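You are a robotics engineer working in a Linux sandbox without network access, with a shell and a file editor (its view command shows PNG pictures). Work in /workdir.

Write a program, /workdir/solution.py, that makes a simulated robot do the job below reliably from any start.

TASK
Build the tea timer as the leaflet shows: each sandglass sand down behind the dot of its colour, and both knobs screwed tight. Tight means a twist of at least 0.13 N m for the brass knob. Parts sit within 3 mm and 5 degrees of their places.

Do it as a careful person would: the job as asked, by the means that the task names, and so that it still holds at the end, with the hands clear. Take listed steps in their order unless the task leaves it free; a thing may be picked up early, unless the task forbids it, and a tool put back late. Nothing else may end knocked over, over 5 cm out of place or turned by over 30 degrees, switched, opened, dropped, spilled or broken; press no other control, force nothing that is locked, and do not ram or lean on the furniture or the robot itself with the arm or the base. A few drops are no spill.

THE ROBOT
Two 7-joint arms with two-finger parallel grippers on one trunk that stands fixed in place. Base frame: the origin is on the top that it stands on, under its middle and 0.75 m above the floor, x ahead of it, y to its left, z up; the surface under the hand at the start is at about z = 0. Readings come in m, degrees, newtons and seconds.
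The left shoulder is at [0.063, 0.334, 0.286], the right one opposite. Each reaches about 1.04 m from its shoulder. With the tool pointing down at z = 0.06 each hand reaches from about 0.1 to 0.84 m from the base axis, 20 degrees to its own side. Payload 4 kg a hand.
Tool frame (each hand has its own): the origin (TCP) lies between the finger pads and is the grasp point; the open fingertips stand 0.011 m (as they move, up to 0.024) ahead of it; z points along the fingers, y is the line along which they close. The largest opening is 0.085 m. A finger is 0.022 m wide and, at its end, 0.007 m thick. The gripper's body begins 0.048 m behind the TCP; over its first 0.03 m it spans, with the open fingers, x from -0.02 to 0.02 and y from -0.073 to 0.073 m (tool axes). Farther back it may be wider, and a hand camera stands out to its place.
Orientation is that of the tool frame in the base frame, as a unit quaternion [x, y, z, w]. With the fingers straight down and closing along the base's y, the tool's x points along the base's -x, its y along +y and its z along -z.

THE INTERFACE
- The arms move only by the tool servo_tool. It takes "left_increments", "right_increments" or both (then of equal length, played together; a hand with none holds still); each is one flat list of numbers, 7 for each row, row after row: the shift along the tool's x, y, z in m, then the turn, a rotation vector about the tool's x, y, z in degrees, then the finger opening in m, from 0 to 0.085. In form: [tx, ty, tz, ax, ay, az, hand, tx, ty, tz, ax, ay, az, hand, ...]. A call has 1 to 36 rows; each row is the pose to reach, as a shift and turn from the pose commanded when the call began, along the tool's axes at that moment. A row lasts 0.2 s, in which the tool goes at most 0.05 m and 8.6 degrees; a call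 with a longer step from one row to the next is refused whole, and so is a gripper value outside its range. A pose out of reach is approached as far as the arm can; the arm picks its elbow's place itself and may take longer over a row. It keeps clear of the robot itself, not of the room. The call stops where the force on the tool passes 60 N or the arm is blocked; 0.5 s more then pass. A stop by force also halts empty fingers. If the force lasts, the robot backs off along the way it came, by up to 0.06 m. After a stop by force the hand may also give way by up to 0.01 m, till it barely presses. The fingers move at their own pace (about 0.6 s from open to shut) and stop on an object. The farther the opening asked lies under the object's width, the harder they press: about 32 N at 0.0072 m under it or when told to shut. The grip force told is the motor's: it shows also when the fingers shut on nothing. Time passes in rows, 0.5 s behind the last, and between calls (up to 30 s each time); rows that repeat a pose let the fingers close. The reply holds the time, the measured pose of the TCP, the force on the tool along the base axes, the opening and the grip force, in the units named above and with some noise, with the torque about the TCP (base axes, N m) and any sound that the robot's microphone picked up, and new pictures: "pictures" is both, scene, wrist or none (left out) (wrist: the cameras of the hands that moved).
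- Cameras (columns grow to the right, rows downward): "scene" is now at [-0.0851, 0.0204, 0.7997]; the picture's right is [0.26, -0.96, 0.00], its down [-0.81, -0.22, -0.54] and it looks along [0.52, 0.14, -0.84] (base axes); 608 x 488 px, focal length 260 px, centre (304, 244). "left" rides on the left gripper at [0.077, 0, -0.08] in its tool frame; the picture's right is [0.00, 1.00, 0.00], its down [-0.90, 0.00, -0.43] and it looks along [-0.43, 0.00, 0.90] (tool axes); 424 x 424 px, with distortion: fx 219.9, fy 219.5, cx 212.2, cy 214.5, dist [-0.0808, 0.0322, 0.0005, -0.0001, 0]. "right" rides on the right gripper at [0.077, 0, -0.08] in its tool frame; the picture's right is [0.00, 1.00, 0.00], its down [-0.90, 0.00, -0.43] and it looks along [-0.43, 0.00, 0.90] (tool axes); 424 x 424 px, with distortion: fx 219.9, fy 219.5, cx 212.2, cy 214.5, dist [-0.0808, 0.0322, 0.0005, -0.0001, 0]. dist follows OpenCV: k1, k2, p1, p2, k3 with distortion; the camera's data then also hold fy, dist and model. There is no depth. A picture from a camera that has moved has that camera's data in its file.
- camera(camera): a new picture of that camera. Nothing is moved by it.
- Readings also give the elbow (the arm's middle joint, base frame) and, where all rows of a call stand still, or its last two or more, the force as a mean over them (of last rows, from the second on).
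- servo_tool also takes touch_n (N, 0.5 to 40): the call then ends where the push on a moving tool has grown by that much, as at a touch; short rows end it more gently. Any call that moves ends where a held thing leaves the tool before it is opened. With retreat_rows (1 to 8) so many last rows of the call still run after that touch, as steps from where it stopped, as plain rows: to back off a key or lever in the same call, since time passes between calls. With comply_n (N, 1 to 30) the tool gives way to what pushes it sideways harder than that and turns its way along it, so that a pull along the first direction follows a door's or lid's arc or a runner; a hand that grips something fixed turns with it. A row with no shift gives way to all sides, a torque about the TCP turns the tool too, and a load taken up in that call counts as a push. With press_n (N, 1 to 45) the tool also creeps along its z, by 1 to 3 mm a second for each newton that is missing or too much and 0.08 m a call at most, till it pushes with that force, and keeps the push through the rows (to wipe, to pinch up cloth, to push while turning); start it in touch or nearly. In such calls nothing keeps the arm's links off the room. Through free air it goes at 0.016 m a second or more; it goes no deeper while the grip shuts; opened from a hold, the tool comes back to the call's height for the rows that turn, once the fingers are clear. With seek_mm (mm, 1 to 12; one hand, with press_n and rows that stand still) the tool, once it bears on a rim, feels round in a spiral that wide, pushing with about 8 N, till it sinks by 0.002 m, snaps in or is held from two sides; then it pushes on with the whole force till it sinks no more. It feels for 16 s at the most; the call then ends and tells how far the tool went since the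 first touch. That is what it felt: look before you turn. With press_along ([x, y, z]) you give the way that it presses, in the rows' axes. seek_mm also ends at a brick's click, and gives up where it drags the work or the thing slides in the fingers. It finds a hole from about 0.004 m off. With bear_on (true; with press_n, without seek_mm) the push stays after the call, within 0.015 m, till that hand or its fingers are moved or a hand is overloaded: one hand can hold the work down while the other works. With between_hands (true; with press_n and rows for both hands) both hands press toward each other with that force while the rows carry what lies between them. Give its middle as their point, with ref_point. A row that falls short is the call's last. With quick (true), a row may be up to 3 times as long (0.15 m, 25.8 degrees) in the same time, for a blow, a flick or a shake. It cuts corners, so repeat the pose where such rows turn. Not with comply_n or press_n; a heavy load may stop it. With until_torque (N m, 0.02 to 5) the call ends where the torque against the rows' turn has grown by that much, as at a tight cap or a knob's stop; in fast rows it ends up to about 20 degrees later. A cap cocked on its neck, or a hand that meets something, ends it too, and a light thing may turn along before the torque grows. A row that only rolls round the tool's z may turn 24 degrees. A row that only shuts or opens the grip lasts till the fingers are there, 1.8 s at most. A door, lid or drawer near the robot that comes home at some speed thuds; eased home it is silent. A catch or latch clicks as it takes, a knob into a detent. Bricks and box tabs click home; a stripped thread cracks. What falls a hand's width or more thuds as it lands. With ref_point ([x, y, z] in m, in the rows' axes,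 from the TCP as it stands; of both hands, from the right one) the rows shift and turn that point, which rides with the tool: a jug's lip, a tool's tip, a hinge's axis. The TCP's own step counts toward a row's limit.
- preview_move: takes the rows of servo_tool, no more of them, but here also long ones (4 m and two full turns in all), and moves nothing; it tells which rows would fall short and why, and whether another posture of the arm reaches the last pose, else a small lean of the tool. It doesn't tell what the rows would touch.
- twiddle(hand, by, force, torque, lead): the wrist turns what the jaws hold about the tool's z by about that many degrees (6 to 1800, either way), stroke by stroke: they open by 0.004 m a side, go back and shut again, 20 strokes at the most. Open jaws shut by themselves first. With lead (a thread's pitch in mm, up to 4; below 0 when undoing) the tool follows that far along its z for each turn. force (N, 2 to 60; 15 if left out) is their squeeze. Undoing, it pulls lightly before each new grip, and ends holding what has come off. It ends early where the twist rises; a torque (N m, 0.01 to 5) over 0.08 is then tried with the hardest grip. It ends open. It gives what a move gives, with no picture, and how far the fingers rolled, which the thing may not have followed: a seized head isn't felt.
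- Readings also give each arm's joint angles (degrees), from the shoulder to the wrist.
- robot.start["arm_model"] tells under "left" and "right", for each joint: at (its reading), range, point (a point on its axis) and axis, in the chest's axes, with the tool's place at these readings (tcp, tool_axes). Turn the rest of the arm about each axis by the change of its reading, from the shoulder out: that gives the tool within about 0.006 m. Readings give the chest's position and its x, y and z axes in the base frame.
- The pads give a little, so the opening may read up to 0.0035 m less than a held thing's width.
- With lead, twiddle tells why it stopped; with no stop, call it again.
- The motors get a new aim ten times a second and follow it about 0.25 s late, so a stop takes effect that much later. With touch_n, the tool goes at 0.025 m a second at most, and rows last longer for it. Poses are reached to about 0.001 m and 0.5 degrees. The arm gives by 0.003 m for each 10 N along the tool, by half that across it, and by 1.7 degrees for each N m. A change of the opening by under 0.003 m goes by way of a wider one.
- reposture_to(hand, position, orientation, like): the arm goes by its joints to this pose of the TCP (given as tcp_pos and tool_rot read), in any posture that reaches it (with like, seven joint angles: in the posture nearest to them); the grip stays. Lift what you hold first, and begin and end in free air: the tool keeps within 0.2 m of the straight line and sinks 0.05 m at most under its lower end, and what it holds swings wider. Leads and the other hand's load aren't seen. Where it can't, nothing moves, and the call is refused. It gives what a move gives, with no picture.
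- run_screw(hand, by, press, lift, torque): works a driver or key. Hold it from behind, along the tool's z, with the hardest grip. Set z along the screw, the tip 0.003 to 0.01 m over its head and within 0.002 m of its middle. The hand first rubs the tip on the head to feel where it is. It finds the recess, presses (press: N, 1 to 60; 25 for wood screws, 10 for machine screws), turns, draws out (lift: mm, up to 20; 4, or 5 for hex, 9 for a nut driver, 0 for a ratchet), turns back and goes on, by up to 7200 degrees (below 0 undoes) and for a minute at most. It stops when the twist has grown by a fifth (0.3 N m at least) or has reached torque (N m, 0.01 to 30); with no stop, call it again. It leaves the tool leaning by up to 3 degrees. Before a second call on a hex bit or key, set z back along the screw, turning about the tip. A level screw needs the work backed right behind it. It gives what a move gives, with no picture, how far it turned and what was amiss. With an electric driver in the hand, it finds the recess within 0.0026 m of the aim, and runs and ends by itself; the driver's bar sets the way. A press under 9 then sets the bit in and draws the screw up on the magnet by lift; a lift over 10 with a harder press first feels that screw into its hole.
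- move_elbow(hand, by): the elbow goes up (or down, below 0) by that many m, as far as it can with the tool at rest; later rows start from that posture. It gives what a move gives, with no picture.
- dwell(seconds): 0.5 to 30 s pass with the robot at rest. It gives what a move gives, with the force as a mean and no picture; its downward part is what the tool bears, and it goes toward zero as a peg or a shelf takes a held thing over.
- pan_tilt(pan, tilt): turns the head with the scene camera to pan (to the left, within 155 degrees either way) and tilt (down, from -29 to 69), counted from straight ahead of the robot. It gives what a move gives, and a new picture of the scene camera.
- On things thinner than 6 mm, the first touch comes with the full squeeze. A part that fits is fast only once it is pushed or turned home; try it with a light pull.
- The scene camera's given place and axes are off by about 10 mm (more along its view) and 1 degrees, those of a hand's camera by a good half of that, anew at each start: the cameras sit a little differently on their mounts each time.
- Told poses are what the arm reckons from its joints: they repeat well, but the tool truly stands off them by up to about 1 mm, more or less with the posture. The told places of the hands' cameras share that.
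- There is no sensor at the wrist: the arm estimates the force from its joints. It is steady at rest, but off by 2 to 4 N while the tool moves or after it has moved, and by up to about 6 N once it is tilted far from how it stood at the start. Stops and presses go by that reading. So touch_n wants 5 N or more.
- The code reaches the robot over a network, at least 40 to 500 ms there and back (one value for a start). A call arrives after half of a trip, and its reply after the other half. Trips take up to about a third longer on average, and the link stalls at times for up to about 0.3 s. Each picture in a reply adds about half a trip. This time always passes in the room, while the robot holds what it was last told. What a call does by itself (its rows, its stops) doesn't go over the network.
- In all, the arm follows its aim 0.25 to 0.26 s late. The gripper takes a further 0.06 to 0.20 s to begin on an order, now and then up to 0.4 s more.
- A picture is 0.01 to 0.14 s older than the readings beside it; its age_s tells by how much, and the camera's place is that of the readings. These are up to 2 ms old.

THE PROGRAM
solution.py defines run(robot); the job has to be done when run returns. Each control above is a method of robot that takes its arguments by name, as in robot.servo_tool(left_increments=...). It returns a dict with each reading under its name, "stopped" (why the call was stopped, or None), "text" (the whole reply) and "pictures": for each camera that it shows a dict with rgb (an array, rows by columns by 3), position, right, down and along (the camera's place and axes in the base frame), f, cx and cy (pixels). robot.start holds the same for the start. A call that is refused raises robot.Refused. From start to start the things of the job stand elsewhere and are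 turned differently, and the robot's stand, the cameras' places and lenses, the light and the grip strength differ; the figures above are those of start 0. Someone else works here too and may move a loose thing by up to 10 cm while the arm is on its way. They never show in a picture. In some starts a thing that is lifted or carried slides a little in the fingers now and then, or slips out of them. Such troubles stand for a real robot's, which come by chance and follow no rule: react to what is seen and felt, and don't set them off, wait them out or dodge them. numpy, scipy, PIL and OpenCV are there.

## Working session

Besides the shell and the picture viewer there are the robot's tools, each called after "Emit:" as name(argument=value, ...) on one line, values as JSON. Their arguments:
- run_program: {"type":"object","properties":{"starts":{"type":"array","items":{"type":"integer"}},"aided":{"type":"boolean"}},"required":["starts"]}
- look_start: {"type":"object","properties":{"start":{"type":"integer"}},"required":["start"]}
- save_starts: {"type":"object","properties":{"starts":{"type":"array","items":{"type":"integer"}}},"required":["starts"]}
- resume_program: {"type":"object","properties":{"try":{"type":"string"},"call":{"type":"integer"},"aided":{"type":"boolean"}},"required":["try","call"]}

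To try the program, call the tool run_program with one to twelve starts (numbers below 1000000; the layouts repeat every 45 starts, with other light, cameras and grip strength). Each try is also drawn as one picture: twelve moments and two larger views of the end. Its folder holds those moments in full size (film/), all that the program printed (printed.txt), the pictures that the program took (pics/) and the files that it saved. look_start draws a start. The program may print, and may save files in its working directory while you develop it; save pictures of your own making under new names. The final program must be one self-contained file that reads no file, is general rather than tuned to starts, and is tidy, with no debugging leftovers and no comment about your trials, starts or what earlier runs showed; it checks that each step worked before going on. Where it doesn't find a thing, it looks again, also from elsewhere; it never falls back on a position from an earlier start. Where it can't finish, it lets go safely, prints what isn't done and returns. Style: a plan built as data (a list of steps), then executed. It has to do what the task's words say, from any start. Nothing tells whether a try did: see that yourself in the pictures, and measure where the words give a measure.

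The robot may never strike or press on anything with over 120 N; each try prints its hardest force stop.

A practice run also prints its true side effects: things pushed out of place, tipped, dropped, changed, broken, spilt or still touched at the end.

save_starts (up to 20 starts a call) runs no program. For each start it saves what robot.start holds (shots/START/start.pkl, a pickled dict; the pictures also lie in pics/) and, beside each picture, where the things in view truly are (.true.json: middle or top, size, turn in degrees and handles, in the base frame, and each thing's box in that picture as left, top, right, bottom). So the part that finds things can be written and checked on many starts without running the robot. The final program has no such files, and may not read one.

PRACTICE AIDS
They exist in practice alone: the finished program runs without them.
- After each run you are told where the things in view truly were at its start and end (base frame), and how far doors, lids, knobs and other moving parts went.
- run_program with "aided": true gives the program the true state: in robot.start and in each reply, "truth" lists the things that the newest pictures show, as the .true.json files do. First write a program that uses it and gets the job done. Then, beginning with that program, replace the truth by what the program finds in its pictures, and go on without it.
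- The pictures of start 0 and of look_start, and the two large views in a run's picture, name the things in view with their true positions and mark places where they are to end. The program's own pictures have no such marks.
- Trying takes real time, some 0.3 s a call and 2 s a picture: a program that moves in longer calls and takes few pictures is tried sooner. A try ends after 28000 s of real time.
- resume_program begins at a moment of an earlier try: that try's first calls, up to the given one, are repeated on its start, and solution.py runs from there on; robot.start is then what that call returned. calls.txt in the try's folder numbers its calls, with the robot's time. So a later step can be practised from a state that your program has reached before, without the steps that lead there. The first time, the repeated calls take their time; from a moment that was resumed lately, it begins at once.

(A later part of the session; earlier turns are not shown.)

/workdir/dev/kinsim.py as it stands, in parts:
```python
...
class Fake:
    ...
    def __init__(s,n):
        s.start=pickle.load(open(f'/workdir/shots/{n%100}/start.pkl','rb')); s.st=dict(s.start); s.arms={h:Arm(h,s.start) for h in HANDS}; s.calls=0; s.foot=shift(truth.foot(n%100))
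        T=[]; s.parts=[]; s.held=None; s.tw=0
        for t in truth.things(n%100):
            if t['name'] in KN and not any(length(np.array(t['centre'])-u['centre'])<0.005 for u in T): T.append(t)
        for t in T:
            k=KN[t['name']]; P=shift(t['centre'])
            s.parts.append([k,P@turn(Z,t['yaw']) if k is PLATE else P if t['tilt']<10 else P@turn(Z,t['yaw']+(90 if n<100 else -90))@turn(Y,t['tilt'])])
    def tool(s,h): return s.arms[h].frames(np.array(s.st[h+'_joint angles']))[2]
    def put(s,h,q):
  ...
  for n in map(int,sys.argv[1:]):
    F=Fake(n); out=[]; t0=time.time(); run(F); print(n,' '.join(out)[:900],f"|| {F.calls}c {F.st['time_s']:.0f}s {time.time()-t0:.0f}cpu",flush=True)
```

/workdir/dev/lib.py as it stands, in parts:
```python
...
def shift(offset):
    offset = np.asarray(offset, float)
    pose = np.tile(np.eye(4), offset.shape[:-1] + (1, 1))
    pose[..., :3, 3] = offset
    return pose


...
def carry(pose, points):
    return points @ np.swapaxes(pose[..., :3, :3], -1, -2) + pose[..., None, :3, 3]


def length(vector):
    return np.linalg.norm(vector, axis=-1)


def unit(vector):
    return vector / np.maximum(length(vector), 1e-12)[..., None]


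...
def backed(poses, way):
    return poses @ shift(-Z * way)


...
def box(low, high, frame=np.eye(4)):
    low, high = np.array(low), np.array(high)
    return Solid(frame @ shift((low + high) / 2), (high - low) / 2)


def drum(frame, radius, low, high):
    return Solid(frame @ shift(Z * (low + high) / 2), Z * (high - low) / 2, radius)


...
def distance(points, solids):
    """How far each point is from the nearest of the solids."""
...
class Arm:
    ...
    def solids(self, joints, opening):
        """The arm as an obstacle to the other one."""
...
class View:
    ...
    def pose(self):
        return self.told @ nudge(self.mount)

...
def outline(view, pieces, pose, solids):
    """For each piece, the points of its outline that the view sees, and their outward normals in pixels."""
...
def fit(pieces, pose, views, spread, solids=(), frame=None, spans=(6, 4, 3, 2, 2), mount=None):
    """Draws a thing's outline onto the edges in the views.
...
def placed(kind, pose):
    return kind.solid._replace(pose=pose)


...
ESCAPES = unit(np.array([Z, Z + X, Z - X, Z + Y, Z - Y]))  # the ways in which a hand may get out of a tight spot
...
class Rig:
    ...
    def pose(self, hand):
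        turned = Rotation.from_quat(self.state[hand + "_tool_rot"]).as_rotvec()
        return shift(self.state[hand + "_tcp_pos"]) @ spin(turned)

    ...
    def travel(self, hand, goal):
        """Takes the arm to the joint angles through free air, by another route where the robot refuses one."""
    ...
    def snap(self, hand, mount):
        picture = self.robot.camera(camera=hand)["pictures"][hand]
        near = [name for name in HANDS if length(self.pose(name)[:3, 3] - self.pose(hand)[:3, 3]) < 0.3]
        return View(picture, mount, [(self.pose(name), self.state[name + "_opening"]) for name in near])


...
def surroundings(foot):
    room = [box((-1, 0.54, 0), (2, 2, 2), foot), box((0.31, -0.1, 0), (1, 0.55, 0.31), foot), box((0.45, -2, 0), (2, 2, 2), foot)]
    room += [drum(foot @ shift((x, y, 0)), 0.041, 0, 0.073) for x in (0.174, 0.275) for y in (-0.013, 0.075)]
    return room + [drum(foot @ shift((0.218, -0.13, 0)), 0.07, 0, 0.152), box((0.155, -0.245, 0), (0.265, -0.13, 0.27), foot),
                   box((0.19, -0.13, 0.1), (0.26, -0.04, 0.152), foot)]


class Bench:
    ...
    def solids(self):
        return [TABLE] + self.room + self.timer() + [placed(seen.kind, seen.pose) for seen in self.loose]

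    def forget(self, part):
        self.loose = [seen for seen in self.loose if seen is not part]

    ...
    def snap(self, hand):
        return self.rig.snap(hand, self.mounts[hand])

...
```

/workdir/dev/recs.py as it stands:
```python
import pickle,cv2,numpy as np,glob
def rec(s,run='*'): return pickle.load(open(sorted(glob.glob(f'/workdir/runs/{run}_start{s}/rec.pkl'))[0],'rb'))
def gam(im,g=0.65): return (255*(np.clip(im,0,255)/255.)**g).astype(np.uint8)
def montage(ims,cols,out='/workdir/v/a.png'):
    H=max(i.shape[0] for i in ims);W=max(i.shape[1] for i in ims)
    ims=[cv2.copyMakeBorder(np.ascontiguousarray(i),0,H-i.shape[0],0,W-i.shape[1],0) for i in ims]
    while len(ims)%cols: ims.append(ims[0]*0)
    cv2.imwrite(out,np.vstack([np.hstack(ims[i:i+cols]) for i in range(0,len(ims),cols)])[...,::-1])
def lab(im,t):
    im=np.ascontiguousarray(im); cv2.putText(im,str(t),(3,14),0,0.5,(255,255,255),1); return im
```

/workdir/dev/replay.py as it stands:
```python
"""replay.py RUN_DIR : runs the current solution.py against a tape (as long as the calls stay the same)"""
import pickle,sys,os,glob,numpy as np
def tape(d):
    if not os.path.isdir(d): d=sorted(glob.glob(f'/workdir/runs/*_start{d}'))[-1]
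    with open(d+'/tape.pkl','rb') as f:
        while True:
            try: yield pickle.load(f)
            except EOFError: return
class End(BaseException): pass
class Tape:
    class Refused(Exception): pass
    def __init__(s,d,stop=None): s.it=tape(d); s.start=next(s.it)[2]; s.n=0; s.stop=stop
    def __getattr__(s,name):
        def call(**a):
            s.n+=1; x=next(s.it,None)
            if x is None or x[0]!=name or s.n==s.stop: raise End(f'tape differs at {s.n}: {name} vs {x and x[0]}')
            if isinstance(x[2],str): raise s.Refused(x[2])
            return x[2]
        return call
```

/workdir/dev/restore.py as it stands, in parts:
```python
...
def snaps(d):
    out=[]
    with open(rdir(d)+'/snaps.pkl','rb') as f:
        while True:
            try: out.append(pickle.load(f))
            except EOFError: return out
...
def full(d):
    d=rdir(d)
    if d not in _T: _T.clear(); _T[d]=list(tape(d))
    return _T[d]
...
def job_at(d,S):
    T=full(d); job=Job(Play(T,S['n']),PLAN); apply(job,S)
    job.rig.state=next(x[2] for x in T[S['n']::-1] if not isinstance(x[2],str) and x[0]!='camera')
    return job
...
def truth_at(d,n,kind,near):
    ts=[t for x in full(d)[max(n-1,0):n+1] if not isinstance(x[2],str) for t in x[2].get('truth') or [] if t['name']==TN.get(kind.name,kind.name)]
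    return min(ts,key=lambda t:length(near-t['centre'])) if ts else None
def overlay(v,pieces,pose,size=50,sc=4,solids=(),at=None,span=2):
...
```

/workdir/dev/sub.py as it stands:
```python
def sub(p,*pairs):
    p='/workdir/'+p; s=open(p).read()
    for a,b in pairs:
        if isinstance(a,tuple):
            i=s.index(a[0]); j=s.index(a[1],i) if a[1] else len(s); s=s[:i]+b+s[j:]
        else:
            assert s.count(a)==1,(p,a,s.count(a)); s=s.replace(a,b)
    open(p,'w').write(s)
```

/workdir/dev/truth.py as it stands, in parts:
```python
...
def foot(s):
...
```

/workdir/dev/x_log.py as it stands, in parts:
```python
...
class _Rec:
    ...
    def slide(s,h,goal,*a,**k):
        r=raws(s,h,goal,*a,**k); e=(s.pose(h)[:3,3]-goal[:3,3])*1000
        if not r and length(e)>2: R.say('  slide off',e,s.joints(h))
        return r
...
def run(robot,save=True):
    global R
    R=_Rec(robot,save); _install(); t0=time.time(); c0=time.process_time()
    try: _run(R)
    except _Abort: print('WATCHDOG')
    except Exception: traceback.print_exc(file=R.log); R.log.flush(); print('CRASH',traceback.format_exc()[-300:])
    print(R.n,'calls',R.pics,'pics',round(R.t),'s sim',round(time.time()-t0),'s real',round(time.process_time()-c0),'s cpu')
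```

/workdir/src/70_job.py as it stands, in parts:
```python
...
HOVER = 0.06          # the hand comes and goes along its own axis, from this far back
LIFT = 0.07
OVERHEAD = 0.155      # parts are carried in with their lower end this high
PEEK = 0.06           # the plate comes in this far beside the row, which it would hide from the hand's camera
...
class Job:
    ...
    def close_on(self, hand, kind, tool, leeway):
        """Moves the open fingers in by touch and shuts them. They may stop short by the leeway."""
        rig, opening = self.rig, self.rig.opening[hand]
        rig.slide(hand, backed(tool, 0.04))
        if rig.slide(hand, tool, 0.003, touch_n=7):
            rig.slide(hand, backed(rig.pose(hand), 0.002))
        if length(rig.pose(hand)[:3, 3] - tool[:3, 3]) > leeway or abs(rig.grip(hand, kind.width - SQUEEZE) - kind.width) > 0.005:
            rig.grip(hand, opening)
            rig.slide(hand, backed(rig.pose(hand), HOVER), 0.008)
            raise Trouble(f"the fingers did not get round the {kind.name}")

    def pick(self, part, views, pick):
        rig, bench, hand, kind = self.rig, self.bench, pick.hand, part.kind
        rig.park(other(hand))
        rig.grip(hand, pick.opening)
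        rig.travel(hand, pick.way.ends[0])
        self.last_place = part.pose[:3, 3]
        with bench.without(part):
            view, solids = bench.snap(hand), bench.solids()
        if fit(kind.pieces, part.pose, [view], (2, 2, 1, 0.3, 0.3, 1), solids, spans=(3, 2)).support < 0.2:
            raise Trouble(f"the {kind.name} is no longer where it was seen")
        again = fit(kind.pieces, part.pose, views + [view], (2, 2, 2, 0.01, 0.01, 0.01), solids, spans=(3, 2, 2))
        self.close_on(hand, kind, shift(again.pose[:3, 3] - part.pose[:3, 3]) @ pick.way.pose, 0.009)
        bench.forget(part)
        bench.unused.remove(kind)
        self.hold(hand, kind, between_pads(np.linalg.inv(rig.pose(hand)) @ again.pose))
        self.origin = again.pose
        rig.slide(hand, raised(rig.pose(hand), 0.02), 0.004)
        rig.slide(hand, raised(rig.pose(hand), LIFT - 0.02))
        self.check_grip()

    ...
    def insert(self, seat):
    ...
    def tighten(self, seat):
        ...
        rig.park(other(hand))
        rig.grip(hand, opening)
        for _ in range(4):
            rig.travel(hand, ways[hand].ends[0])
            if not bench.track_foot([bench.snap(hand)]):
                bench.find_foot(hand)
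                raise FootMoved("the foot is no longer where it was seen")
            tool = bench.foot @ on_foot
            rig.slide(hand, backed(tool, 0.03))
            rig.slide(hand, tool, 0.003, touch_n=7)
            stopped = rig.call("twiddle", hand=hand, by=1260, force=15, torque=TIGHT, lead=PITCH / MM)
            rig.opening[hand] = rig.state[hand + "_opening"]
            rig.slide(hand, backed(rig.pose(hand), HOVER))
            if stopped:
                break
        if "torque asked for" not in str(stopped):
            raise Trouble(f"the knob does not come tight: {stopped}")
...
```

```bash
cd /workdir/dev && cat > t42.py <<'E'
"""hover checks of all picks: support of the hover view"""
from restore import *
ims=[]
for d in sys.argv[1:]:
    SS=snaps(d); T=full(d); out=[]
    for S in SS:
        if S['name']!='pick': continue
        n=next(m for m in range(S['n']+1,len(T)) if T[m][0]=='camera'); job=job_at(d,S); b=job.bench; h=T[n][1]['camera']
        job.rig.state=T[n-1][2]; job.rig.robot.n=n-1; v=b.snap(h); tip=carry(job.rig.pose(h),np.array([[0,0,0.08]]))
        part=min(b.loose,key=lambda p:distance(tip,[placed(*p[:2])])[0]); b.forget(part); so=b.solids(); k=part.kind
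        f=fit(k.pieces,part.pose,[v],(2,2,1,.3,.3,1),so,spans=(3,2)); t=truth_at(d,n,k,part.pose[:3,3]); mv=length(part.pose[:3,3]-t['centre'])*1000 if t else -1
        N=sum(len(l[0]) for l in outline(v,k.pieces,f.pose,so))
        out.append(f"{k.name.split()[-1][:2]} {f.support:.2f}/{N}"+(f' MV{mv:.0f}' if mv>4 or mv<0 else ''))
        if mv>4 or f.support<0.35: ims.append(lab(overlay(v,k.pieces,f.pose,133,1.5,so),f'{d} {n} {f.support:.2f} mv{mv:.0f}'))
    print(d,' | '.join(out))
montage(ims,4)
E
python t42.py 17 74 109 157 201 256 307 331 385 406 458
```

```text
17 sa 0.85/63 | sa 0.74/57 | sa 0.47/59 | pi 0.83/58 | pi 0.72/32
74 sa 0.60/56 | sa 0.56/56 | sa 0.65/58 | sa 0.56/54 | pi 0.62/54 | pi 0.81/54 | pl 0.85/209 | kn 0.52/44 | kn 0.64/44
109 sa 0.40/57 | sa 0.76/75 | sa 0.74/72 | pi 0.82/62 | pi 0.85/60 | pl 0.89/221 | kn 0.74/47 | kn 0.70/47
157 sa 0.66/75 | sa 0.32/58 | sa 0.72/56 | pi 0.65/79 | pi 0.83/60 | pl 0.79/220 | kn 0.63/46 | kn 0.55/46
201 sa 0.79/82 | sa 0.48/58 | sa 0.64/57 | pi 0.81/56 | pi 0.79/56 | pl 0.89/215 | kn 0.52/45 | kn 0.67/44
256 sa 0.64/60 | sa 0.60/56 | sa 0.67/59 | pi 0.72/78 | pi 0.79/58 | pl 0.90/215 | kn 0.79/43 | kn 0.68/45 | kn 0.75/39
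307 sa 0.72/57 | sa 0.71/56 | sa 0.78/58 | pi 0.77/54 | pi 0.85/75 | pl 0.82/195
331 sa 0.59/61 | sa 0.63/59 | sa 0.67/61 | pi 0.78/58 | pi 0.83/60 | pl 0.90/211 | kn 0.72/46 | kn 0.59/46 MV5
385 sa 0.68/61 | sa 0.67/66 MV10 | sa 0.60/81 | sa 0.69/66 | pi 0.79/82 | pi 0.59/35 | pl 0.92/217 | pl 0.83/215 | kn 0.78/47 | kn 0.65/45
406 sa 0.72/61 | sa 0.42/37 | sa 0.78/56 | pi 0.65/59 | pi 0.81/60 | pl 0.77/214 | kn 0.56/39 | kn 0.65/45
458 sa 0.69/33 | sa 0.74/33 | sa 0.71/33 | pi 0.65/54 | pi 0.78/54 | pl 0.91/211 | kn 0.76/40 | kn 0.63/45
```

View /workdir/v/a.png

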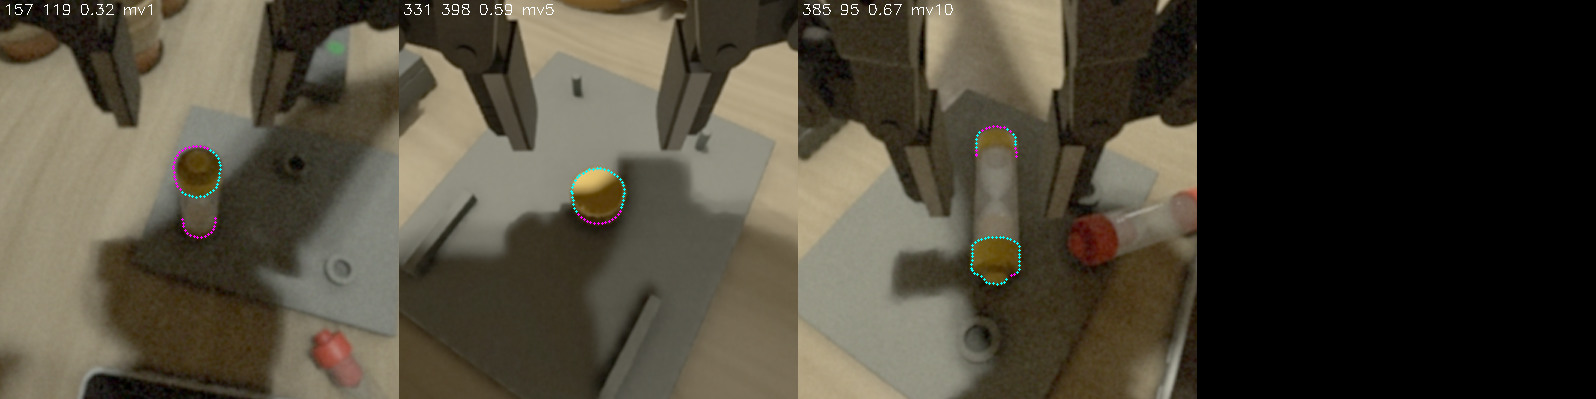

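```bash
cd /workdir && python - <<'E'
import sys; sys.path.insert(0,'dev')
from sub import sub
sub('src/70_job.py',
('''        rig.travel(hand, pick.way.ends[0])
        self.last_place''','''        rig.travel(hand, pick.way.ends[0])
        rig.slide(hand, backed(pick.way.pose, NEAR), 0.005)
        self.last_place'''),
("rig.slide(hand, backed(tool, 0.04))","rig.slide(hand, backed(tool, NEAR))"),
("rig.slide(hand, backed(tool, 0.03))","rig.slide(hand, backed(tool, NEAR))"),
("LIFT = 0.07\n","NEAR = 0.04           # and it goes the last of that way by touch\nLIFT = 0.07\n"))
sub('dev/kinsim.py',
("    def tool(s,h):",'''        s.note=''
        if n>=1000:
            rng=np.random.default_rng(n)
            while True:
                p=s.parts[rng.integers(len(s.parts))]; P=shift(unit(rng.normal(size=3)*(1,1,0))*rng.uniform(0.03,0.1))@p[1]
                so=surroundings(s.foot)+[box((-0.04,-0.09,0),(0.04,0.09,0.13),s.foot),drum(np.eye(4),0.1,0,1)]+[drum(shift((0.06,y,0)),0.06,0,1) for y in(.33,-.33)]+[placed(*q) for q in s.parts if q is not p]
                if distance(carry(P,np.vstack([x.points for x in p[0].pieces]+[p[0].inside])),so).min()>0.015: p[1]=P; s.note=f'{p[0].name}->{(P[:2,3]-s.foot[:2,3]).round(2)}'; break
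    def tool(s,h):'''),
("(90 if n<100 else -90)","(90 if n//100%2==0 else -90)"),
("run(F); print(n,","run(F); print(n,F.note,"))
E
python build.py dev/x_log.py; cd dev; W=300 ./ks.sh 17 37 40 31 41 3 20 24 26 33 39 44 | sed 's/ w[0-9]*\/[0-9]*\/[0-9]*//g' | cut -c1-220
```

```text
1642 lines
17  | gr l35:4.3 | ye l20:1.1 | re r20:1.5 | pi l0:0.5 | pi l20:1.8 | to r45:7.3 N | br l0:0.5 | br l20:1.6 || 285c 711s 18cpu
37  | gr r0:0.6 | ye r90:6.2 PASS 0.4+0.4 | re r90:6.3 PASS 0.6+0.4 | pi l0:0.9 | pi l20:1.8 | to l15:5.8 N | br l20:1.5 | br l0:0.5 || 295c 749s 22cpu
31  | gr l0:0.6 | ye r0:0.5 | re r0:0.6 | pi l20:1.2 | pi l0:0.7 | to l0:0.9 | br l72:5.2 | br l0:0.5 || 264c 665s 15cpu
40  | gr r90:6.3 PASS 0.6+0.4 | ye r0:1.3 | re r20:1.7 | pi l0:0.9 | pi l20:1.7 | to l15:2.5 N | br l20:1.5 | br l0:0.6 || 291c 743s 22cpu
41  | gr r0:0.5 | ye r0:0.5 | re r0:0.6 | pi l0:1.1 | pi l0:0.7 | to l0:0.9 N | br l72:4.4 | br l0:0.4 || 269c 670s 16cpu
3  | gr r0:0.4 | ye r0:1.4 | re r55:10.7 PASS 0.4+0.2 | pi l20:1.6 | pi l0:0.5 | to l0:1.4 | br l20:1.4 | br l0:0.5 || 290c 696s 17cpu
20  | gr r0:0.5 | ye l72:9.5 PASS 0.3+0.3 | re r20:1.6 | pi r0:1.9 | pi l0:1.0 | to l0:2.4 | br l20:1.7 | br l0:0.6 || 282c 684s 18cpu
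24  | gr l108:9.5 PASS 0.7+0.2 | ye r20:1.4 | re r20:1.6 | pi r0:0.8 | pi l0:0.5 | to l0:1.5 | br l20:1.4 | br l0:0.5 || 271c 674s 19cpu
26  | gr l35:2.9 | ye r0:0.5 | re r0:0.6 | pi l0:1.0 | pi l0:0.5 | to l0:0.9 | br l0:0.7 | br l72:4.0 || 268c 664s 16cpu
33  | gr r90:6.8 PASS 0.3+0.4 | ye r0:0.6 | re r0:1.1 | pi l20:1.2 | pi l0:1.2 | to l0:0.9 N | br l0:1.2 | br l0:0.5 || 288c 697s 20cpu
39  | gr r72:7.8 PASS 0.8+0.3 | ye r0:1.4 | re r20:1.2 N | pi l20:1.4 | pi l20:1.6 | to l0:0.9 | br l0:0.5 N N | br l20:1.5 || 313c 760s 28cpu
44  | gr r0:1.4 | ye r72:6.9 PASS 0.5+0.1 | re r20:1.5 | pi l0:0.5 | pi l20:1.9 | to l0:2.5 N N | br l0:0.5 | br l20:1.6 || 308c 748s 35cpu
```

```bash
cd /workdir && rm -rf src_015 && cp -r src src_015
```

```text
(no output)
```

Emit:
run_program(starts=[467,487,490,481,491,453,470,474,476,483,489,494], aided=true)

```text
start 467: the program ran to its end; ended at 1307 s after 460 calls; force stops 0; side effects: none; picture: runs/015_start467/film.png
truly, at the start (base frame, m): red sandglass middle [0.199, 0.179, 0.056], turned -42.0 degrees; green sandglass middle [0.26, 0.014, 0.027], turned 153.0 degrees; yellow sandglass middle [0.284, 0.17, 0.057], turned -86.0 degrees; turned pillar middle [0.289, -0.279, 0.05], turned -77.0 degrees; turned pillar middle [0.308, -0.361, 0.05], turned -77.0 degrees; walnut top plate middle [0.184, -0.348, 0.022], turned -77.0 degrees; brass knob middle [0.238, -0.29, 0.018], turned -167.0 degrees; brass knob middle [0.26, -0.411, 0.018], turned -87.0 degrees; kettle lid middle [0.456, -0.272, 0.207], turned to 80.0 degrees (shut 0.0, open 80.0); kettle lid button middle [0.452, -0.295, 0.148], slid to -0.0 (shut 0.0, open 0.003); tea timer leaflet middle [0.632, 0.055, 0.147], turned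 -90.0 degrees; electric kettle middle [0.461, -0.24, 0.074], turned -99.0 degrees; stoneware cup middle [0.527, -0.021, 0.035], turned -90.0 degrees; kettle switch middle [0.451, -0.301, 0.016], turned to 0.0 degrees (shut 0.0, open 14.0); stoneware cup middle [0.419, -0.025, 0.035], turned 44.0 degrees; stoneware cup middle [0.518, -0.113, 0.035], turned -23.0 degrees
truly, at the end (base frame, m): red sandglass middle [0.242, -0.137, 0.066], turned 18.0 degrees; green sandglass middle [0.237, -0.058, 0.066], turned -117.0 degrees; yellow sandglass middle [0.241, -0.098, 0.066], turned -176.0 degrees; turned pillar middle [0.236, -0.026, 0.066], turned -8.0 degrees; turned pillar middle [0.245, -0.17, 0.066], turned -93.0 degrees; walnut top plate middle [0.24, -0.099, 0.114], turned 94.0 degrees; brass knob middle [0.235, -0.026, 0.129], turned 171.0 degrees; brass knob middle [0.244, -0.17, 0.129], turned -170.0 degrees
truly, parts that move: kettle lid turns from 0 (shut) to 80 (open) degrees: 80 at the start, 80 to 80 on the way, 80 at the end; kettle lid button slides from 0 (shut) to 3 (open) mm: -0 at the start, -0 to -0 on the way, -0 at the end; kettle switch turns from 0 (shut) to 14 (open) degrees: 0 at the start, 0 to 0 on the way, 0 at the end; earbud case lid turns from 0 (shut) to 100 (open) degrees: -0 at the start, -0 to -0 on the way, -0 at the end
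The tea timer is built.
460 calls 127 pics 1307 s sim 1947 s real 75 s cpu

start 487: the program ran to its end; ended at 1371 s after 539 calls; force stops 0; side effects: none; picture: runs/015_start487/film.png
truly, at the start (base frame, m): red sandglass middle [0.151, 0.161, 0.02], turned -31.0 degrees; green sandglass middle [0.227, 0.143, 0.057], turned -99.0 degrees; yellow sandglass middle [0.266, 0.136, 0.02], turned 152.0 degrees; turned pillar middle [0.296, -0.257, 0.05], turned -89.0 degrees; turned pillar middle [0.297, -0.342, 0.05], turned -89.0 degrees; walnut top plate middle [0.178, -0.304, 0.022], turned -89.0 degrees; brass knob middle [0.276, -0.179, 0.01], turned -80.0 degrees; brass knob middle [0.233, -0.305, 0.018], turned -73.0 degrees; kettle lid middle [0.456, -0.222, 0.207], turned to 80.0 degrees (shut 0.0, open 80.0); kettle lid button middle [0.452, -0.245, 0.148], slid to -0.0 (shut 0.0, open 0.003); tea timer leaflet middle [0.632, 0.105, 0.147], turned -90.0 degrees; stoneware cup middle [0.527, 0.029, 0.035], turned -90.0 degrees; stoneware cup middle [0.419, 0.025, 0.035], turned 44.0 degrees; stoneware cup middle [0.518, -0.063, 0.035], turned -23.0 degrees; electric kettle middle [0.461, -0.19, 0.074], turned -99.0 degrees; stoneware cup middle [0.418, -0.063, 0.035], turned 111.0 degrees
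truly, at the end (base frame, m): red sandglass middle [0.246, -0.088, 0.066], turned -170.0 degrees; green sandglass middle [0.247, -0.008, 0.066], turned -159.0 degrees; yellow sandglass middle [0.247, -0.048, 0.066], turned 18.0 degrees; turned pillar middle [0.248, 0.024, 0.066], turned -22.0 degrees; turned pillar middle [0.246, -0.12, 0.066], turned 39.0 degrees; walnut top plate middle [0.247, -0.048, 0.114], turned 89.0 degrees; brass knob middle [0.248, 0.024, 0.129], turned -42.0 degrees; brass knob middle [0.246, -0.12, 0.129], turned -45.0 degrees
truly, parts that move: kettle lid turns from 0 (shut) to 80 (open) degrees: 80 at the start, 80 to 80 on the way, 80 at the end; kettle lid button slides from 0 (shut) to 3 (open) mm: -0 at the start, -0 to -0 on the way, -0 at the end; kettle switch turns from 0 (shut) to 14 (open) degrees: 0 at the start, 0 to 0 on the way, 0 at the end; earbud case lid turns from 0 (shut) to 100 (open) degrees: -0 at the start, -0 to -0 on the way, -0 at the end
Try 1 to stand the red sandglass behind its dot: the right arm was stopped: stopped (right hand): the held thing left the tool; the commanded pose is now the measured one.
Try 1 to lay the top plate on: the top plate slipped out of the fingers.
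The tea timer is built.
539 calls 145 pics 1371 s sim 2028 s real 82 s cpu

start 490: the program ran to its end; ended at 1455 s after 465 calls; force stops 0; side effects: none; picture: runs/015_start490/film.png
truly, at the start (base frame, m): red sandglass middle [0.243, 0.221, 0.057], turned -88.0 degrees; green sandglass middle [0.367, 0.062, 0.012], turned -169.0 degrees; yellow sandglass middle [0.342, 0.244, 0.056], turned 98.0 degrees; turned pillar middle [0.315, -0.256, 0.05], turned -94.0 degrees; turned pillar middle [0.309, -0.341, 0.05], turned -94.0 degrees; walnut top plate middle [0.194, -0.293, 0.022], turned -94.0 degrees; brass knob middle [0.277, -0.178, 0.01], turned -129.0 degrees; brass knob middle [0.257, -0.337, 0.018], turned 176.0 degrees; kettle lid middle [0.456, -0.222, 0.207], turned to 80.0 degrees (shut 0.0, open 80.0); kettle lid button middle [0.452, -0.245, 0.148], slid to -0.0 (shut 0.0, open 0.003); tea timer leaflet middle [0.632, 0.105, 0.147], turned -90.0 degrees; electric kettle middle [0.461, -0.19, 0.074], turned -99.0 degrees; stoneware cup middle [0.419, 0.025, 0.035], turned 44.0 degrees; stoneware cup middle [0.527, 0.029, 0.035], turned -90.0 degrees; sandglass board middle [0.294, 0.182, 0.008], turned -88.0 degrees; kettle switch middle [0.451, -0.251, 0.016], turned to 0.0 degrees (shut 0.0, open 14.0)
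truly, at the end (base frame, m): red sandglass middle [0.246, -0.089, 0.066], turned 167.0 degrees; green sandglass middle [0.246, -0.009, 0.066], turned -35.0 degrees; yellow sandglass middle [0.245, -0.048, 0.066], turned 38.0 degrees; turned pillar middle [0.245, 0.023, 0.066], turned -21.0 degrees; turned pillar middle [0.245, -0.121, 0.066], turned 6.0 degrees; walnut top plate middle [0.246, -0.048, 0.114], turned 90.0 degrees; brass knob middle [0.246, 0.023, 0.129], turned -104.0 degrees; brass knob middle [0.245, -0.121, 0.129], turned -163.0 degrees
truly, parts that move: kettle lid turns from 0 (shut) to 80 (open) degrees: 80 at the start, 80 to 80 on the way, 80 at the end; kettle lid button slides from 0 (shut) to 3 (open) mm: -0 at the start, -0 to -0 on the way, -0 at the end; kettle switch turns from 0 (shut) to 14 (open) degrees: 0 at the start, 0 to 0 on the way, 0 at the end; earbud case lid turns from 0 (shut) to 100 (open) degrees: -0 at the start, -0 to -0 on the way, -0 at the end
The tea timer is built.
465 calls 128 pics 1455 s sim 2005 s real 75 s cpu

start 481: the program ran to its end; ended at 1294 s after 468 calls; force stops 0; side effects: none; picture: runs/015_start481/film.png
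truly, at the start (base frame, m): red sandglass middle [0.242, 0.278, 0.057], turned -88.0 degrees; green sandglass middle [0.375, 0.03, 0.048], turned -180.0 degrees; yellow sandglass middle [0.347, 0.276, 0.057], turned -88.0 degrees; turned pillar middle [0.385, -0.181, 0.05], turned -90.0 degrees; turned pillar middle [0.386, -0.266, 0.05], turned -90.0 degrees; walnut top plate middle [0.268, -0.227, 0.022], turned -90.0 degrees; brass knob middle [0.337, -0.13, 0.013], turned -180.0 degrees; brass knob middle [0.325, -0.291, 0.018], turned -27.0 degrees; kettle lid middle [0.506, -0.172, 0.207], turned to 80.0 degrees (shut 0.0, open 80.0); kettle lid button middle [0.502, -0.195, 0.148], slid to -0.0 (shut 0.0, open 0.003); electric kettle middle [0.511, -0.14, 0.074], turned -99.0 degrees; kettle switch middle [0.501, -0.201, 0.016], turned to 0.0 degrees (shut 0.0, open 14.0); stoneware cup middle [0.468, -0.013, 0.035], turned 111.0 degrees; pillar board middle [0.321, -0.226, 0.012], turned -90.0 degrees; stoneware cup middle [0.568, -0.013, 0.035], turned -23.0 degrees; bottle cap middle [0.7, 0.473, 0.174], turned -52.0 degrees
truly, at the end (base frame, m): red sandglass middle [0.295, -0.04, 0.066], turned -133.0 degrees; green sandglass middle [0.295, 0.04, 0.066], turned 105.0 degrees; yellow sandglass middle [0.296, 0.001, 0.066], turned -148.0 degrees; turned pillar middle [0.295, 0.072, 0.066], turned -45.0 degrees; turned pillar middle [0.297, -0.072, 0.066], turned -66.0 degrees; walnut top plate middle [0.296, 0.0, 0.114], turned -90.0 degrees; brass knob middle [0.296, -0.072, 0.129], turned 1.0 degrees; brass knob middle [0.295, 0.072, 0.129], turned -105.0 degrees
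truly, parts that move: kettle lid turns from 0 (shut) to 80 (open) degrees: 80 at the start, 80 to 80 on the way, 80 at the end; kettle lid button slides from 0 (shut) to 3 (open) mm: -0 at the start, -0 to -0 on the way, -0 at the end; kettle switch turns from 0 (shut) to 14 (open) degrees: 0 at the start, 0 to 0 on the way, 0 at the end; earbud case lid turns from 0 (shut) to 100 (open) degrees: -0 at the start, -0 to -0 on the way, -0 at the end; top desk drawer slides from 0 (shut) to 360 (open) mm: 0 at the start, 0 to 0 on the way, 0 at the end
Try 1 to set a knob on the left rod: the brass knob is no longer where it was seen.
The tea timer is built.
468 calls 134 pics 1294 s sim 1889 s real 67 s cpu

start 491: the program ran to its end; ended at 1308 s after 487 calls; force stops 0; side effects: none; picture: runs/015_start491/film.png
truly, at the start (base frame, m): red sandglass middle [0.263, 0.265, 0.057], turned -86.0 degrees; green sandglass middle [0.295, 0.216, 0.056], turned -19.0 degrees; yellow sandglass middle [0.368, 0.268, 0.057], turned -86.0 degrees; turned pillar middle [0.377, -0.206, 0.05], turned -100.0 degrees; turned pillar middle [0.362, -0.29, 0.05], turned -100.0 degrees; walnut top plate middle [0.253, -0.229, 0.022], turned -100.0 degrees; brass knob middle [0.327, -0.143, 0.013], turned 163.0 degrees; brass knob middle [0.321, -0.205, 0.018], turned 48.0 degrees; kettle lid middle [0.506, -0.172, 0.207], turned to 80.0 degrees (shut 0.0, open 80.0); kettle lid button middle [0.502, -0.195, 0.148], slid to -0.0 (shut 0.0, open 0.003); electric kettle middle [0.511, -0.14, 0.074], turned -99.0 degrees; stoneware cup middle [0.469, 0.075, 0.035], turned 44.0 degrees; stoneware cup middle [0.468, -0.013, 0.035], turned 111.0 degrees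; sandglass board middle [0.316, 0.229, 0.008], turned -86.0 degrees; slate timer foot middle [0.295, 0.0, 0.065], turned -90.0 degrees; tea timer leaflet middle [0.682, 0.155, 0.147], turned -90.0 degrees
truly, at the end (base frame, m): red sandglass middle [0.294, -0.04, 0.066], turned -161.0 degrees; green sandglass middle [0.295, 0.04, 0.066], turned -64.0 degrees; yellow sandglass middle [0.294, 0.0, 0.066], turned -116.0 degrees; turned pillar middle [0.296, 0.072, 0.066], turned -83.0 degrees; turned pillar middle [0.295, -0.072, 0.066], turned -40.0 degrees; walnut top plate middle [0.295, 0.0, 0.114], turned -90.0 degrees; brass knob middle [0.295, 0.072, 0.129], turned -68.0 degrees; brass knob middle [0.295, -0.072, 0.129], turned 22.0 degrees
truly, parts that move: kettle lid turns from 0 (shut) to 80 (open) degrees: 80 at the start, 80 to 80 on the way, 80 at the end; kettle lid button slides from 0 (shut) to 3 (open) mm: -0 at the start, -0 to -0 on the way, -0 at the end; kettle switch turns from 0 (shut) to 14 (open) degrees: 0 at the start, 0 to 0 on the way, 0 at the end; earbud case lid turns from 0 (shut) to 100 (open) degrees: -0 at the start, -0 to -0 on the way, -0 at the end; top desk drawer slides from 0 (shut) to 360 (open) mm: 0 at the start, 0 to 0 on the way, 0 at the end
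Try 1 to set a knob on the right rod: the brass knob slipped out of the fingers.
The tea timer is built.
487 calls 143 pics 1307 s sim 1913 s real 77 s cpu

start 453: the program ran to its end; ended at 1222 s after 480 calls; force stops 0; side effects: none; picture: runs/015_start453/film.png
truly, at the start (base frame, m): red sandglass middle [0.198, 0.404, 0.022], turned -179.0 degrees; green sandglass middle [0.239, 0.24, 0.057], turned -90.0 degrees; yellow sandglass middle [0.269, 0.336, 0.056], turned -50.0 degrees; turned pillar middle [0.321, -0.125, 0.05], turned -87.0 degrees; turned pillar middle [0.326, -0.21, 0.05], turned -87.0 degrees; walnut top plate middle [0.205, -0.177, 0.022], turned -87.0 degrees; brass knob middle [0.254, -0.107, 0.018], turned 134.0 degrees; brass knob middle [0.274, -0.251, 0.018], turned 47.0 degrees; kettle lid middle [0.456, -0.122, 0.207], turned to 80.0 degrees (shut 0.0, open 80.0); kettle lid button middle [0.452, -0.145, 0.148], slid to -0.0 (shut 0.0, open 0.003); electric kettle middle [0.461, -0.09, 0.074], turned -99.0 degrees; stoneware cup middle [0.419, 0.037, 0.035], turned 111.0 degrees; tea timer leaflet middle [0.632, 0.205, 0.147], turned -90.0 degrees; stoneware cup middle [0.419, 0.125, 0.035], turned 44.0 degrees; stoneware cup middle [0.518, 0.037, 0.035], turned -23.0 degrees; slate timer foot middle [0.245, 0.05, 0.065], turned -90.0 degrees
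truly, at the end (base frame, m): red sandglass middle [0.247, 0.011, 0.066], turned 148.0 degrees; green sandglass middle [0.246, 0.09, 0.066], turned -104.0 degrees; yellow sandglass middle [0.246, 0.05, 0.066], turned -49.0 degrees; turned pillar middle [0.245, 0.122, 0.066], turned -68.0 degrees; turned pillar middle [0.246, -0.022, 0.066], turned -51.0 degrees; walnut top plate middle [0.246, 0.05, 0.114], turned -89.0 degrees; brass knob middle [0.245, 0.122, 0.129], turned 138.0 degrees; brass knob middle [0.247, -0.022, 0.129], turned 160.0 degrees
truly, parts that move: kettle lid turns from 0 (shut) to 80 (open) degrees: 80 at the start, 80 to 80 on the way, 80 at the end; kettle lid button slides from 0 (shut) to 3 (open) mm: -0 at the start, -0 to -0 on the way, -0 at the end; kettle switch turns from 0 (shut) to 14 (open) degrees: 0 at the start, 0 to 0 on the way, 0 at the end; earbud case lid turns from 0 (shut) to 100 (open) degrees: -0 at the start, -0 to -0 on the way, -0 at the end
The tea timer is built.
480 calls 130 pics 1222 s sim 1867 s real 74 s cpu

start 470: the program ran to its end; ended at 1248 s after 457 calls; force stops 0; side effects: none; picture: runs/015_start470/film.png
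truly, at the start (base frame, m): red sandglass middle [0.216, 0.385, 0.056], turned -80.0 degrees; green sandglass middle [0.236, 0.23, 0.048], turned 141.0 degrees; yellow sandglass middle [0.296, 0.461, 0.022], turned 2.0 degrees; turned pillar middle [0.289, -0.104, 0.05], turned -91.0 degrees; turned pillar middle [0.288, -0.189, 0.05], turned -91.0 degrees; walnut top plate middle [0.17, -0.147, 0.022], turned -91.0 degrees; brass knob middle [0.236, -0.103, 0.018], turned 179.0 degrees; brass knob middle [0.235, -0.188, 0.018], turned 179.0 degrees; kettle lid middle [0.456, -0.072, 0.207], turned to 80.0 degrees (shut 0.0, open 80.0); kettle lid button middle [0.452, -0.095, 0.148], slid to -0.0 (shut 0.0, open 0.003); electric kettle middle [0.461, -0.04, 0.074], turned -99.0 degrees; bottle cap middle [0.65, 0.573, 0.174], turned -52.0 degrees; stoneware cup middle [0.419, 0.087, 0.035], turned 111.0 degrees; earbud case lid middle [0.382, 0.546, 0.02], turned to -0.0 degrees (shut 0.0, open 100.0); stoneware cup middle [0.518, 0.087, 0.035], turned -23.0 degrees; kettle switch middle [0.451, -0.101, 0.016], turned to 0.0 degrees (shut 0.0, open 14.0)
truly, at the end (base frame, m): red sandglass middle [0.245, 0.061, 0.066], turned 116.0 degrees; green sandglass middle [0.243, 0.141, 0.066], turned 82.0 degrees; yellow sandglass middle [0.243, 0.1, 0.066], turned 65.0 degrees; turned pillar middle [0.242, 0.172, 0.066], turned -165.0 degrees; turned pillar middle [0.245, 0.029, 0.066], turned -15.0 degrees; walnut top plate middle [0.244, 0.1, 0.114], turned -88.0 degrees; brass knob middle [0.242, 0.173, 0.129], turned -173.0 degrees; brass knob middle [0.245, 0.029, 0.129], turned 114.0 degrees
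truly, parts that move: kettle lid turns from 0 (shut) to 80 (open) degrees: 80 at the start, 80 to 80 on the way, 80 at the end; kettle lid button slides from 0 (shut) to 3 (open) mm: -0 at the start, -0 to -0 on the way, -0 at the end; earbud case lid turns from 0 (shut) to 100 (open) degrees: -0 at the start, -0 to -0 on the way, -0 at the end; kettle switch turns from 0 (shut) to 14 (open) degrees: 0 at the start, 0 to 0 on the way, 0 at the end
The tea timer is built.
457 calls 128 pics 1248 s sim 1904 s real 70 s cpu

start 474: the program ran to its end; ended at 1252 s after 470 calls; force stops 0; side effects: none; picture: runs/015_start474/film.png
truly, at the start (base frame, m): red sandglass middle [0.317, 0.375, 0.057], turned -89.0 degrees; green sandglass middle [0.373, 0.208, 0.012], turned -1.0 degrees; yellow sandglass middle [0.398, 0.387, 0.056], turned 9.0 degrees; turned pillar middle [0.378, -0.102, 0.05], turned -93.0 degrees; turned pillar middle [0.373, -0.187, 0.05], turned -93.0 degrees; walnut top plate middle [0.258, -0.141, 0.022], turned -93.0 degrees; brass knob middle [0.324, -0.03, 0.01], turned 34.0 degrees; brass knob middle [0.316, -0.212, 0.018], turned -22.0 degrees; kettle lid middle [0.506, -0.072, 0.207], turned to 80.0 degrees (shut 0.0, open 80.0); kettle lid button middle [0.502, -0.095, 0.148], slid to -0.0 (shut 0.0, open 0.003); electric kettle middle [0.511, -0.04, 0.074], turned -99.0 degrees; stoneware cup middle [0.469, 0.087, 0.035], turned 111.0 degrees; slate timer foot middle [0.295, 0.1, 0.065], turned -90.0 degrees; sandglass board middle [0.368, 0.336, 0.008], turned -89.0 degrees; stoneware cup middle [0.469, 0.175, 0.035], turned 44.0 degrees; kettle switch middle [0.501, -0.101, 0.016], turned to 0.0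 degrees (shut 0.0, open 14.0)
truly, at the end (base frame, m): red sandglass middle [0.292, 0.061, 0.066], turned 116.0 degrees; green sandglass middle [0.294, 0.14, 0.066], turned -73.0 degrees; yellow sandglass middle [0.293, 0.1, 0.066], turned -37.0 degrees; turned pillar middle [0.295, 0.172, 0.066], turned -140.0 degrees; turned pillar middle [0.29, 0.028, 0.066], turned -94.0 degrees; walnut top plate middle [0.293, 0.1, 0.114], turned -92.0 degrees; brass knob middle [0.294, 0.173, 0.129], turned 52.0 degrees; brass knob middle [0.29, 0.029, 0.129], turned -14.0 degrees
truly, parts that move: kettle lid turns from 0 (shut) to 80 (open) degrees: 80 at the start, 80 to 80 on the way, 80 at the end; kettle lid button slides from 0 (shut) to 3 (open) mm: -0 at the start, -0 to -0 on the way, -0 at the end; kettle switch turns from 0 (shut) to 14 (open) degrees: 0 at the start, 0 to 0 on the way, 0 at the end; earbud case lid turns from 0 (shut) to 100 (open) degrees: -0 at the start, -0 to -0 on the way, -0 at the end; top desk drawer slides from 0 (shut) to 360 (open) mm: 0 at the start, 0 to 0 on the way, 0 at the end
Try 1 to set a knob on the right rod: the left arm was stopped: stopped (left hand): the held thing left the tool; the commanded pose is now the measured one.
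The tea timer is built.
470 calls 131 pics 1252 s sim 1850 s real 79 s cpu

start 476: the program ran to its end; ended at 1212 s after 440 calls; force stops 0; side effects: none; picture: runs/015_start476/film.png
truly, at the start (base frame, m): red sandglass middle [0.227, 0.272, 0.057], turned -89.0 degrees; green sandglass middle [0.263, 0.115, 0.026], turned -55.0 degrees; yellow sandglass middle [0.332, 0.269, 0.057], turned -89.0 degrees; turned pillar middle [0.37, -0.185, 0.05], turned -86.0 degrees; turned pillar middle [0.376, -0.27, 0.05], turned -86.0 degrees; walnut top plate middle [0.256, -0.24, 0.022], turned -86.0 degrees; brass knob middle [0.306, -0.157, 0.018], turned -140.0 degrees; brass knob middle [0.334, -0.332, 0.013], turned 1.0 degrees; kettle lid middle [0.506, -0.172, 0.207], turned to 80.0 degrees (shut 0.0, open 80.0); kettle lid button middle [0.502, -0.195, 0.148], slid to -0.0 (shut 0.0, open 0.003); electric kettle middle [0.511, -0.14, 0.074], turned -99.0 degrees; stoneware cup middle [0.469, 0.075, 0.035], turned 44.0 degrees; sandglass board middle [0.278, 0.233, 0.008], turned -89.0 degrees; kettle switch middle [0.501, -0.201, 0.016], turned to 0.0 degrees (shut 0.0, open 14.0); stoneware cup middle [0.468, -0.013, 0.035], turned 111.0 degrees; mobile phone middle [0.313, 0.379, 0.005], turned -84.0 degrees
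truly, at the end (base frame, m): red sandglass middle [0.295, -0.04, 0.066], turned -103.0 degrees; green sandglass middle [0.295, 0.04, 0.066], turned 87.0 degrees; yellow sandglass middle [0.296, 0.0, 0.066], turned -118.0 degrees; turned pillar middle [0.295, 0.072, 0.066], turned -40.0 degrees; turned pillar middle [0.295, -0.072, 0.066], turned -54.0 degrees; walnut top plate middle [0.295, 0.0, 0.114], turned -90.0 degrees; brass knob middle [0.296, 0.072, 0.129], turned -162.0 degrees; brass knob middle [0.295, -0.072, 0.129], turned -31.0 degrees
truly, parts that move: kettle lid turns from 0 (shut) to 80 (open) degrees: 80 at the start, 80 to 80 on the way, 80 at the end; kettle lid button slides from 0 (shut) to 3 (open) mm: -0 at the start, -0 to -0 on the way, -0 at the end; kettle switch turns from 0 (shut) to 14 (open) degrees: 0 at the start, 0 to 0 on the way, 0 at the end; earbud case lid turns from 0 (shut) to 100 (open) degrees: -0 at the start, -0 to -0 on the way, -0 at the end; top desk drawer slides from 0 (shut) to 360 (open) mm: 0 at the start, 0 to 0 on the way, 0 at the end
The tea timer is built.
440 calls 126 pics 1212 s sim 1802 s real 67 s cpu

start 483: the program ran to its end; ended at 1406 s after 495 calls; force stops 0; side effects: none; picture: runs/015_start483/film.png
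truly, at the start (base frame, m): red sandglass middle [0.198, 0.251, 0.056], turned 41.0 degrees; green sandglass middle [0.246, 0.126, 0.028], turned 133.0 degrees; yellow sandglass middle [0.315, 0.261, 0.057], turned -96.0 degrees; turned pillar middle [0.338, -0.155, 0.05], turned -91.0 degrees; turned pillar middle [0.336, -0.24, 0.05], turned -91.0 degrees; walnut top plate middle [0.219, -0.198, 0.022], turned -91.0 degrees; brass knob middle [0.285, -0.154, 0.018], turned 179.0 degrees; brass knob middle [0.287, -0.275, 0.018], turned 96.0 degrees; kettle lid middle [0.456, -0.172, 0.207], turned to 80.0 degrees (shut 0.0, open 80.0); kettle lid button middle [0.452, -0.195, 0.148], slid to -0.0 (shut 0.0, open 0.003); electric kettle middle [0.461, -0.14, 0.074], turned -99.0 degrees; tea timer leaflet middle [0.635, 0.155, 0.147], turned -90.0 degrees; stoneware cup middle [0.419, -0.013, 0.035], turned 111.0 degrees; kettle switch middle [0.451, -0.201, 0.016], turned to 0.0 degrees (shut 0.0, open 14.0); stoneware cup middle [0.518, -0.013, 0.035], turned -23.0 degrees; earbud case lid middle [0.382, 0.446, 0.02], turned to -0.0 degrees (shut 0.0, open 100.0)
truly, at the end (base frame, m): red sandglass middle [0.245, -0.039, 0.066], turned 56.0 degrees; green sandglass middle [0.246, 0.04, 0.066], turned -93.0 degrees; yellow sandglass middle [0.246, 0.001, 0.066], turned -126.0 degrees; turned pillar middle [0.246, 0.072, 0.066], turned -46.0 degrees; turned pillar middle [0.246, -0.072, 0.066], turned -68.0 degrees; walnut top plate middle [0.246, 0.0, 0.114], turned -90.0 degrees; brass knob middle [0.246, -0.072, 0.129], turned -124.0 degrees; brass knob middle [0.246, 0.072, 0.129], turned 28.0 degrees
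truly, parts that move: kettle lid turns from 0 (shut) to 80 (open) degrees: 80 at the start, 80 to 80 on the way, 80 at the end; kettle lid button slides from 0 (shut) to 3 (open) mm: -0 at the start, -0 to -0 on the way, -0 at the end; kettle switch turns from 0 (shut) to 14 (open) degrees: 0 at the start, 0 to 0 on the way, 0 at the end; earbud case lid turns from 0 (shut) to 100 (open) degrees: -0 at the start, -0 to -0 on the way, -0 at the end
Try 1 to set a knob on the left rod: the brass knob is no longer where it was seen.
The tea timer is built.
495 calls 133 pics 1405 s sim 1917 s real 70 s cpu

start 489: the program ran to its end; ended at 1307 s after 490 calls; force stops 0; side effects: none; picture: runs/015_start489/film.png
truly, at the start (base frame, m): red sandglass middle [0.211, 0.161, 0.056], turned -37.0 degrees; green sandglass middle [0.171, 0.045, 0.017], turned -28.0 degrees; yellow sandglass middle [0.305, 0.172, 0.057], turned -92.0 degrees; turned pillar middle [0.368, -0.308, 0.05], turned -107.0 degrees; turned pillar middle [0.344, -0.389, 0.05], turned -107.0 degrees; walnut top plate middle [0.242, -0.317, 0.022], turned -107.0 degrees; brass knob middle [0.307, -0.289, 0.018], turned 97.0 degrees; brass knob middle [0.31, -0.342, 0.018], turned -122.0 degrees; kettle lid middle [0.506, -0.272, 0.207], turned to 80.0 degrees (shut 0.0, open 80.0); kettle lid button middle [0.502, -0.295, 0.148], slid to -0.0 (shut 0.0, open 0.003); tea timer leaflet middle [0.682, 0.055, 0.147], turned -90.0 degrees; electric kettle middle [0.511, -0.24, 0.074], turned -99.0 degrees; stoneware cup middle [0.577, -0.021, 0.035], turned -90.0 degrees; stoneware cup middle [0.469, -0.025, 0.035], turned 44.0 degrees; stoneware cup middle [0.568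, -0.113, 0.035], turned -23.0 degrees; stoneware cup middle [0.468, -0.113, 0.035], turned 111.0 degrees
truly, at the end (base frame, m): red sandglass middle [0.295, -0.14, 0.066], turned 22.0 degrees; green sandglass middle [0.297, -0.06, 0.066], turned -28.0 degrees; yellow sandglass middle [0.297, -0.1, 0.066], turned -154.0 degrees; turned pillar middle [0.299, -0.028, 0.066], turned -23.0 degrees; turned pillar middle [0.295, -0.172, 0.066], turned -114.0 degrees; walnut top plate middle [0.297, -0.101, 0.114], turned -92.0 degrees; brass knob middle [0.299, -0.028, 0.129], turned 79.0 degrees; brass knob middle [0.295, -0.172, 0.129], turned -66.0 degrees
truly, parts that move: kettle lid turns from 0 (shut) to 80 (open) degrees: 80 at the start, 80 to 80 on the way, 80 at the end; kettle lid button slides from 0 (shut) to 3 (open) mm: -0 at the start, -0 to -0 on the way, -0 at the end; kettle switch turns from 0 (shut) to 14 (open) degrees: 0 at the start, 0 to 0 on the way, 0 at the end; earbud case lid turns from 0 (shut) to 100 (open) degrees: -0 at the start, -0 to -0 on the way, -0 at the end; top desk drawer slides from 0 (shut) to 360 (open) mm: 0 at the start, 0 to 0 on the way, 0 at the end
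The tea timer is built.
490 calls 131 pics 1307 s sim 1944 s real 77 s cpu

start 494: the program ran to its end; ended at 1332 s after 487 calls; force stops 0; side effects: none; picture: runs/015_start494/film.png
truly, at the start (base frame, m): red sandglass middle [0.181, 0.155, 0.057], turned -85.0 degrees; green sandglass middle [0.216, 0.111, 0.056], turned 109.0 degrees; yellow sandglass middle [0.241, 0.105, 0.025], turned -2.0 degrees; turned pillar middle [0.324, -0.274, 0.05], turned -82.0 degrees; turned pillar middle [0.336, -0.359, 0.05], turned -82.0 degrees; walnut top plate middle [0.213, -0.335, 0.022], turned -82.0 degrees; brass knob middle [0.259, -0.285, 0.018], turned -85.0 degrees; brass knob middle [0.288, -0.387, 0.018], turned -16.0 degrees; kettle lid middle [0.456, -0.272, 0.207], turned to 80.0 degrees (shut 0.0, open 80.0); kettle lid button middle [0.452, -0.295, 0.148], slid to -0.0 (shut 0.0, open 0.003); tea timer leaflet middle [0.632, 0.055, 0.147], turned -90.0 degrees; stoneware cup middle [0.527, -0.021, 0.035], turned -90.0 degrees; electric kettle middle [0.461, -0.24, 0.074], turned -99.0 degrees; stoneware cup middle [0.419, -0.025, 0.035], turned 44.0 degrees; kettle switch middle [0.451, -0.301, 0.016], turned to 0.0 degrees (shut 0.0, open 14.0); bottle cap middle [0.65, 0.373, 0.174], turned -52.0 degrees
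truly, at the end (base frame, m): red sandglass middle [0.244, -0.14, 0.066], turned -25.0 degrees; green sandglass middle [0.245, -0.061, 0.066], turned 64.0 degrees; yellow sandglass middle [0.245, -0.1, 0.066], turned -144.0 degrees; turned pillar middle [0.244, -0.028, 0.066], turned -35.0 degrees; turned pillar middle [0.245, -0.172, 0.066], turned -126.0 degrees; walnut top plate middle [0.245, -0.101, 0.114], turned -90.0 degrees; brass knob middle [0.244, -0.028, 0.129], turned 117.0 degrees; brass knob middle [0.244, -0.172, 0.129], turned -96.0 degrees
truly, parts that move: kettle lid turns from 0 (shut) to 80 (open) degrees: 80 at the start, 80 to 80 on the way, 80 at the end; kettle lid button slides from 0 (shut) to 3 (open) mm: -0 at the start, -0 to -0 on the way, -0 at the end; kettle switch turns from 0 (shut) to 14 (open) degrees: 0 at the start, 0 to 0 on the way, 0 at the end; earbud case lid turns from 0 (shut) to 100 (open) degrees: -0 at the start, -0 to -0 on the way, -0 at the end
The tea timer is built.
487 calls 130 pics 1332 s sim 1974 s real 88 s cpu
```

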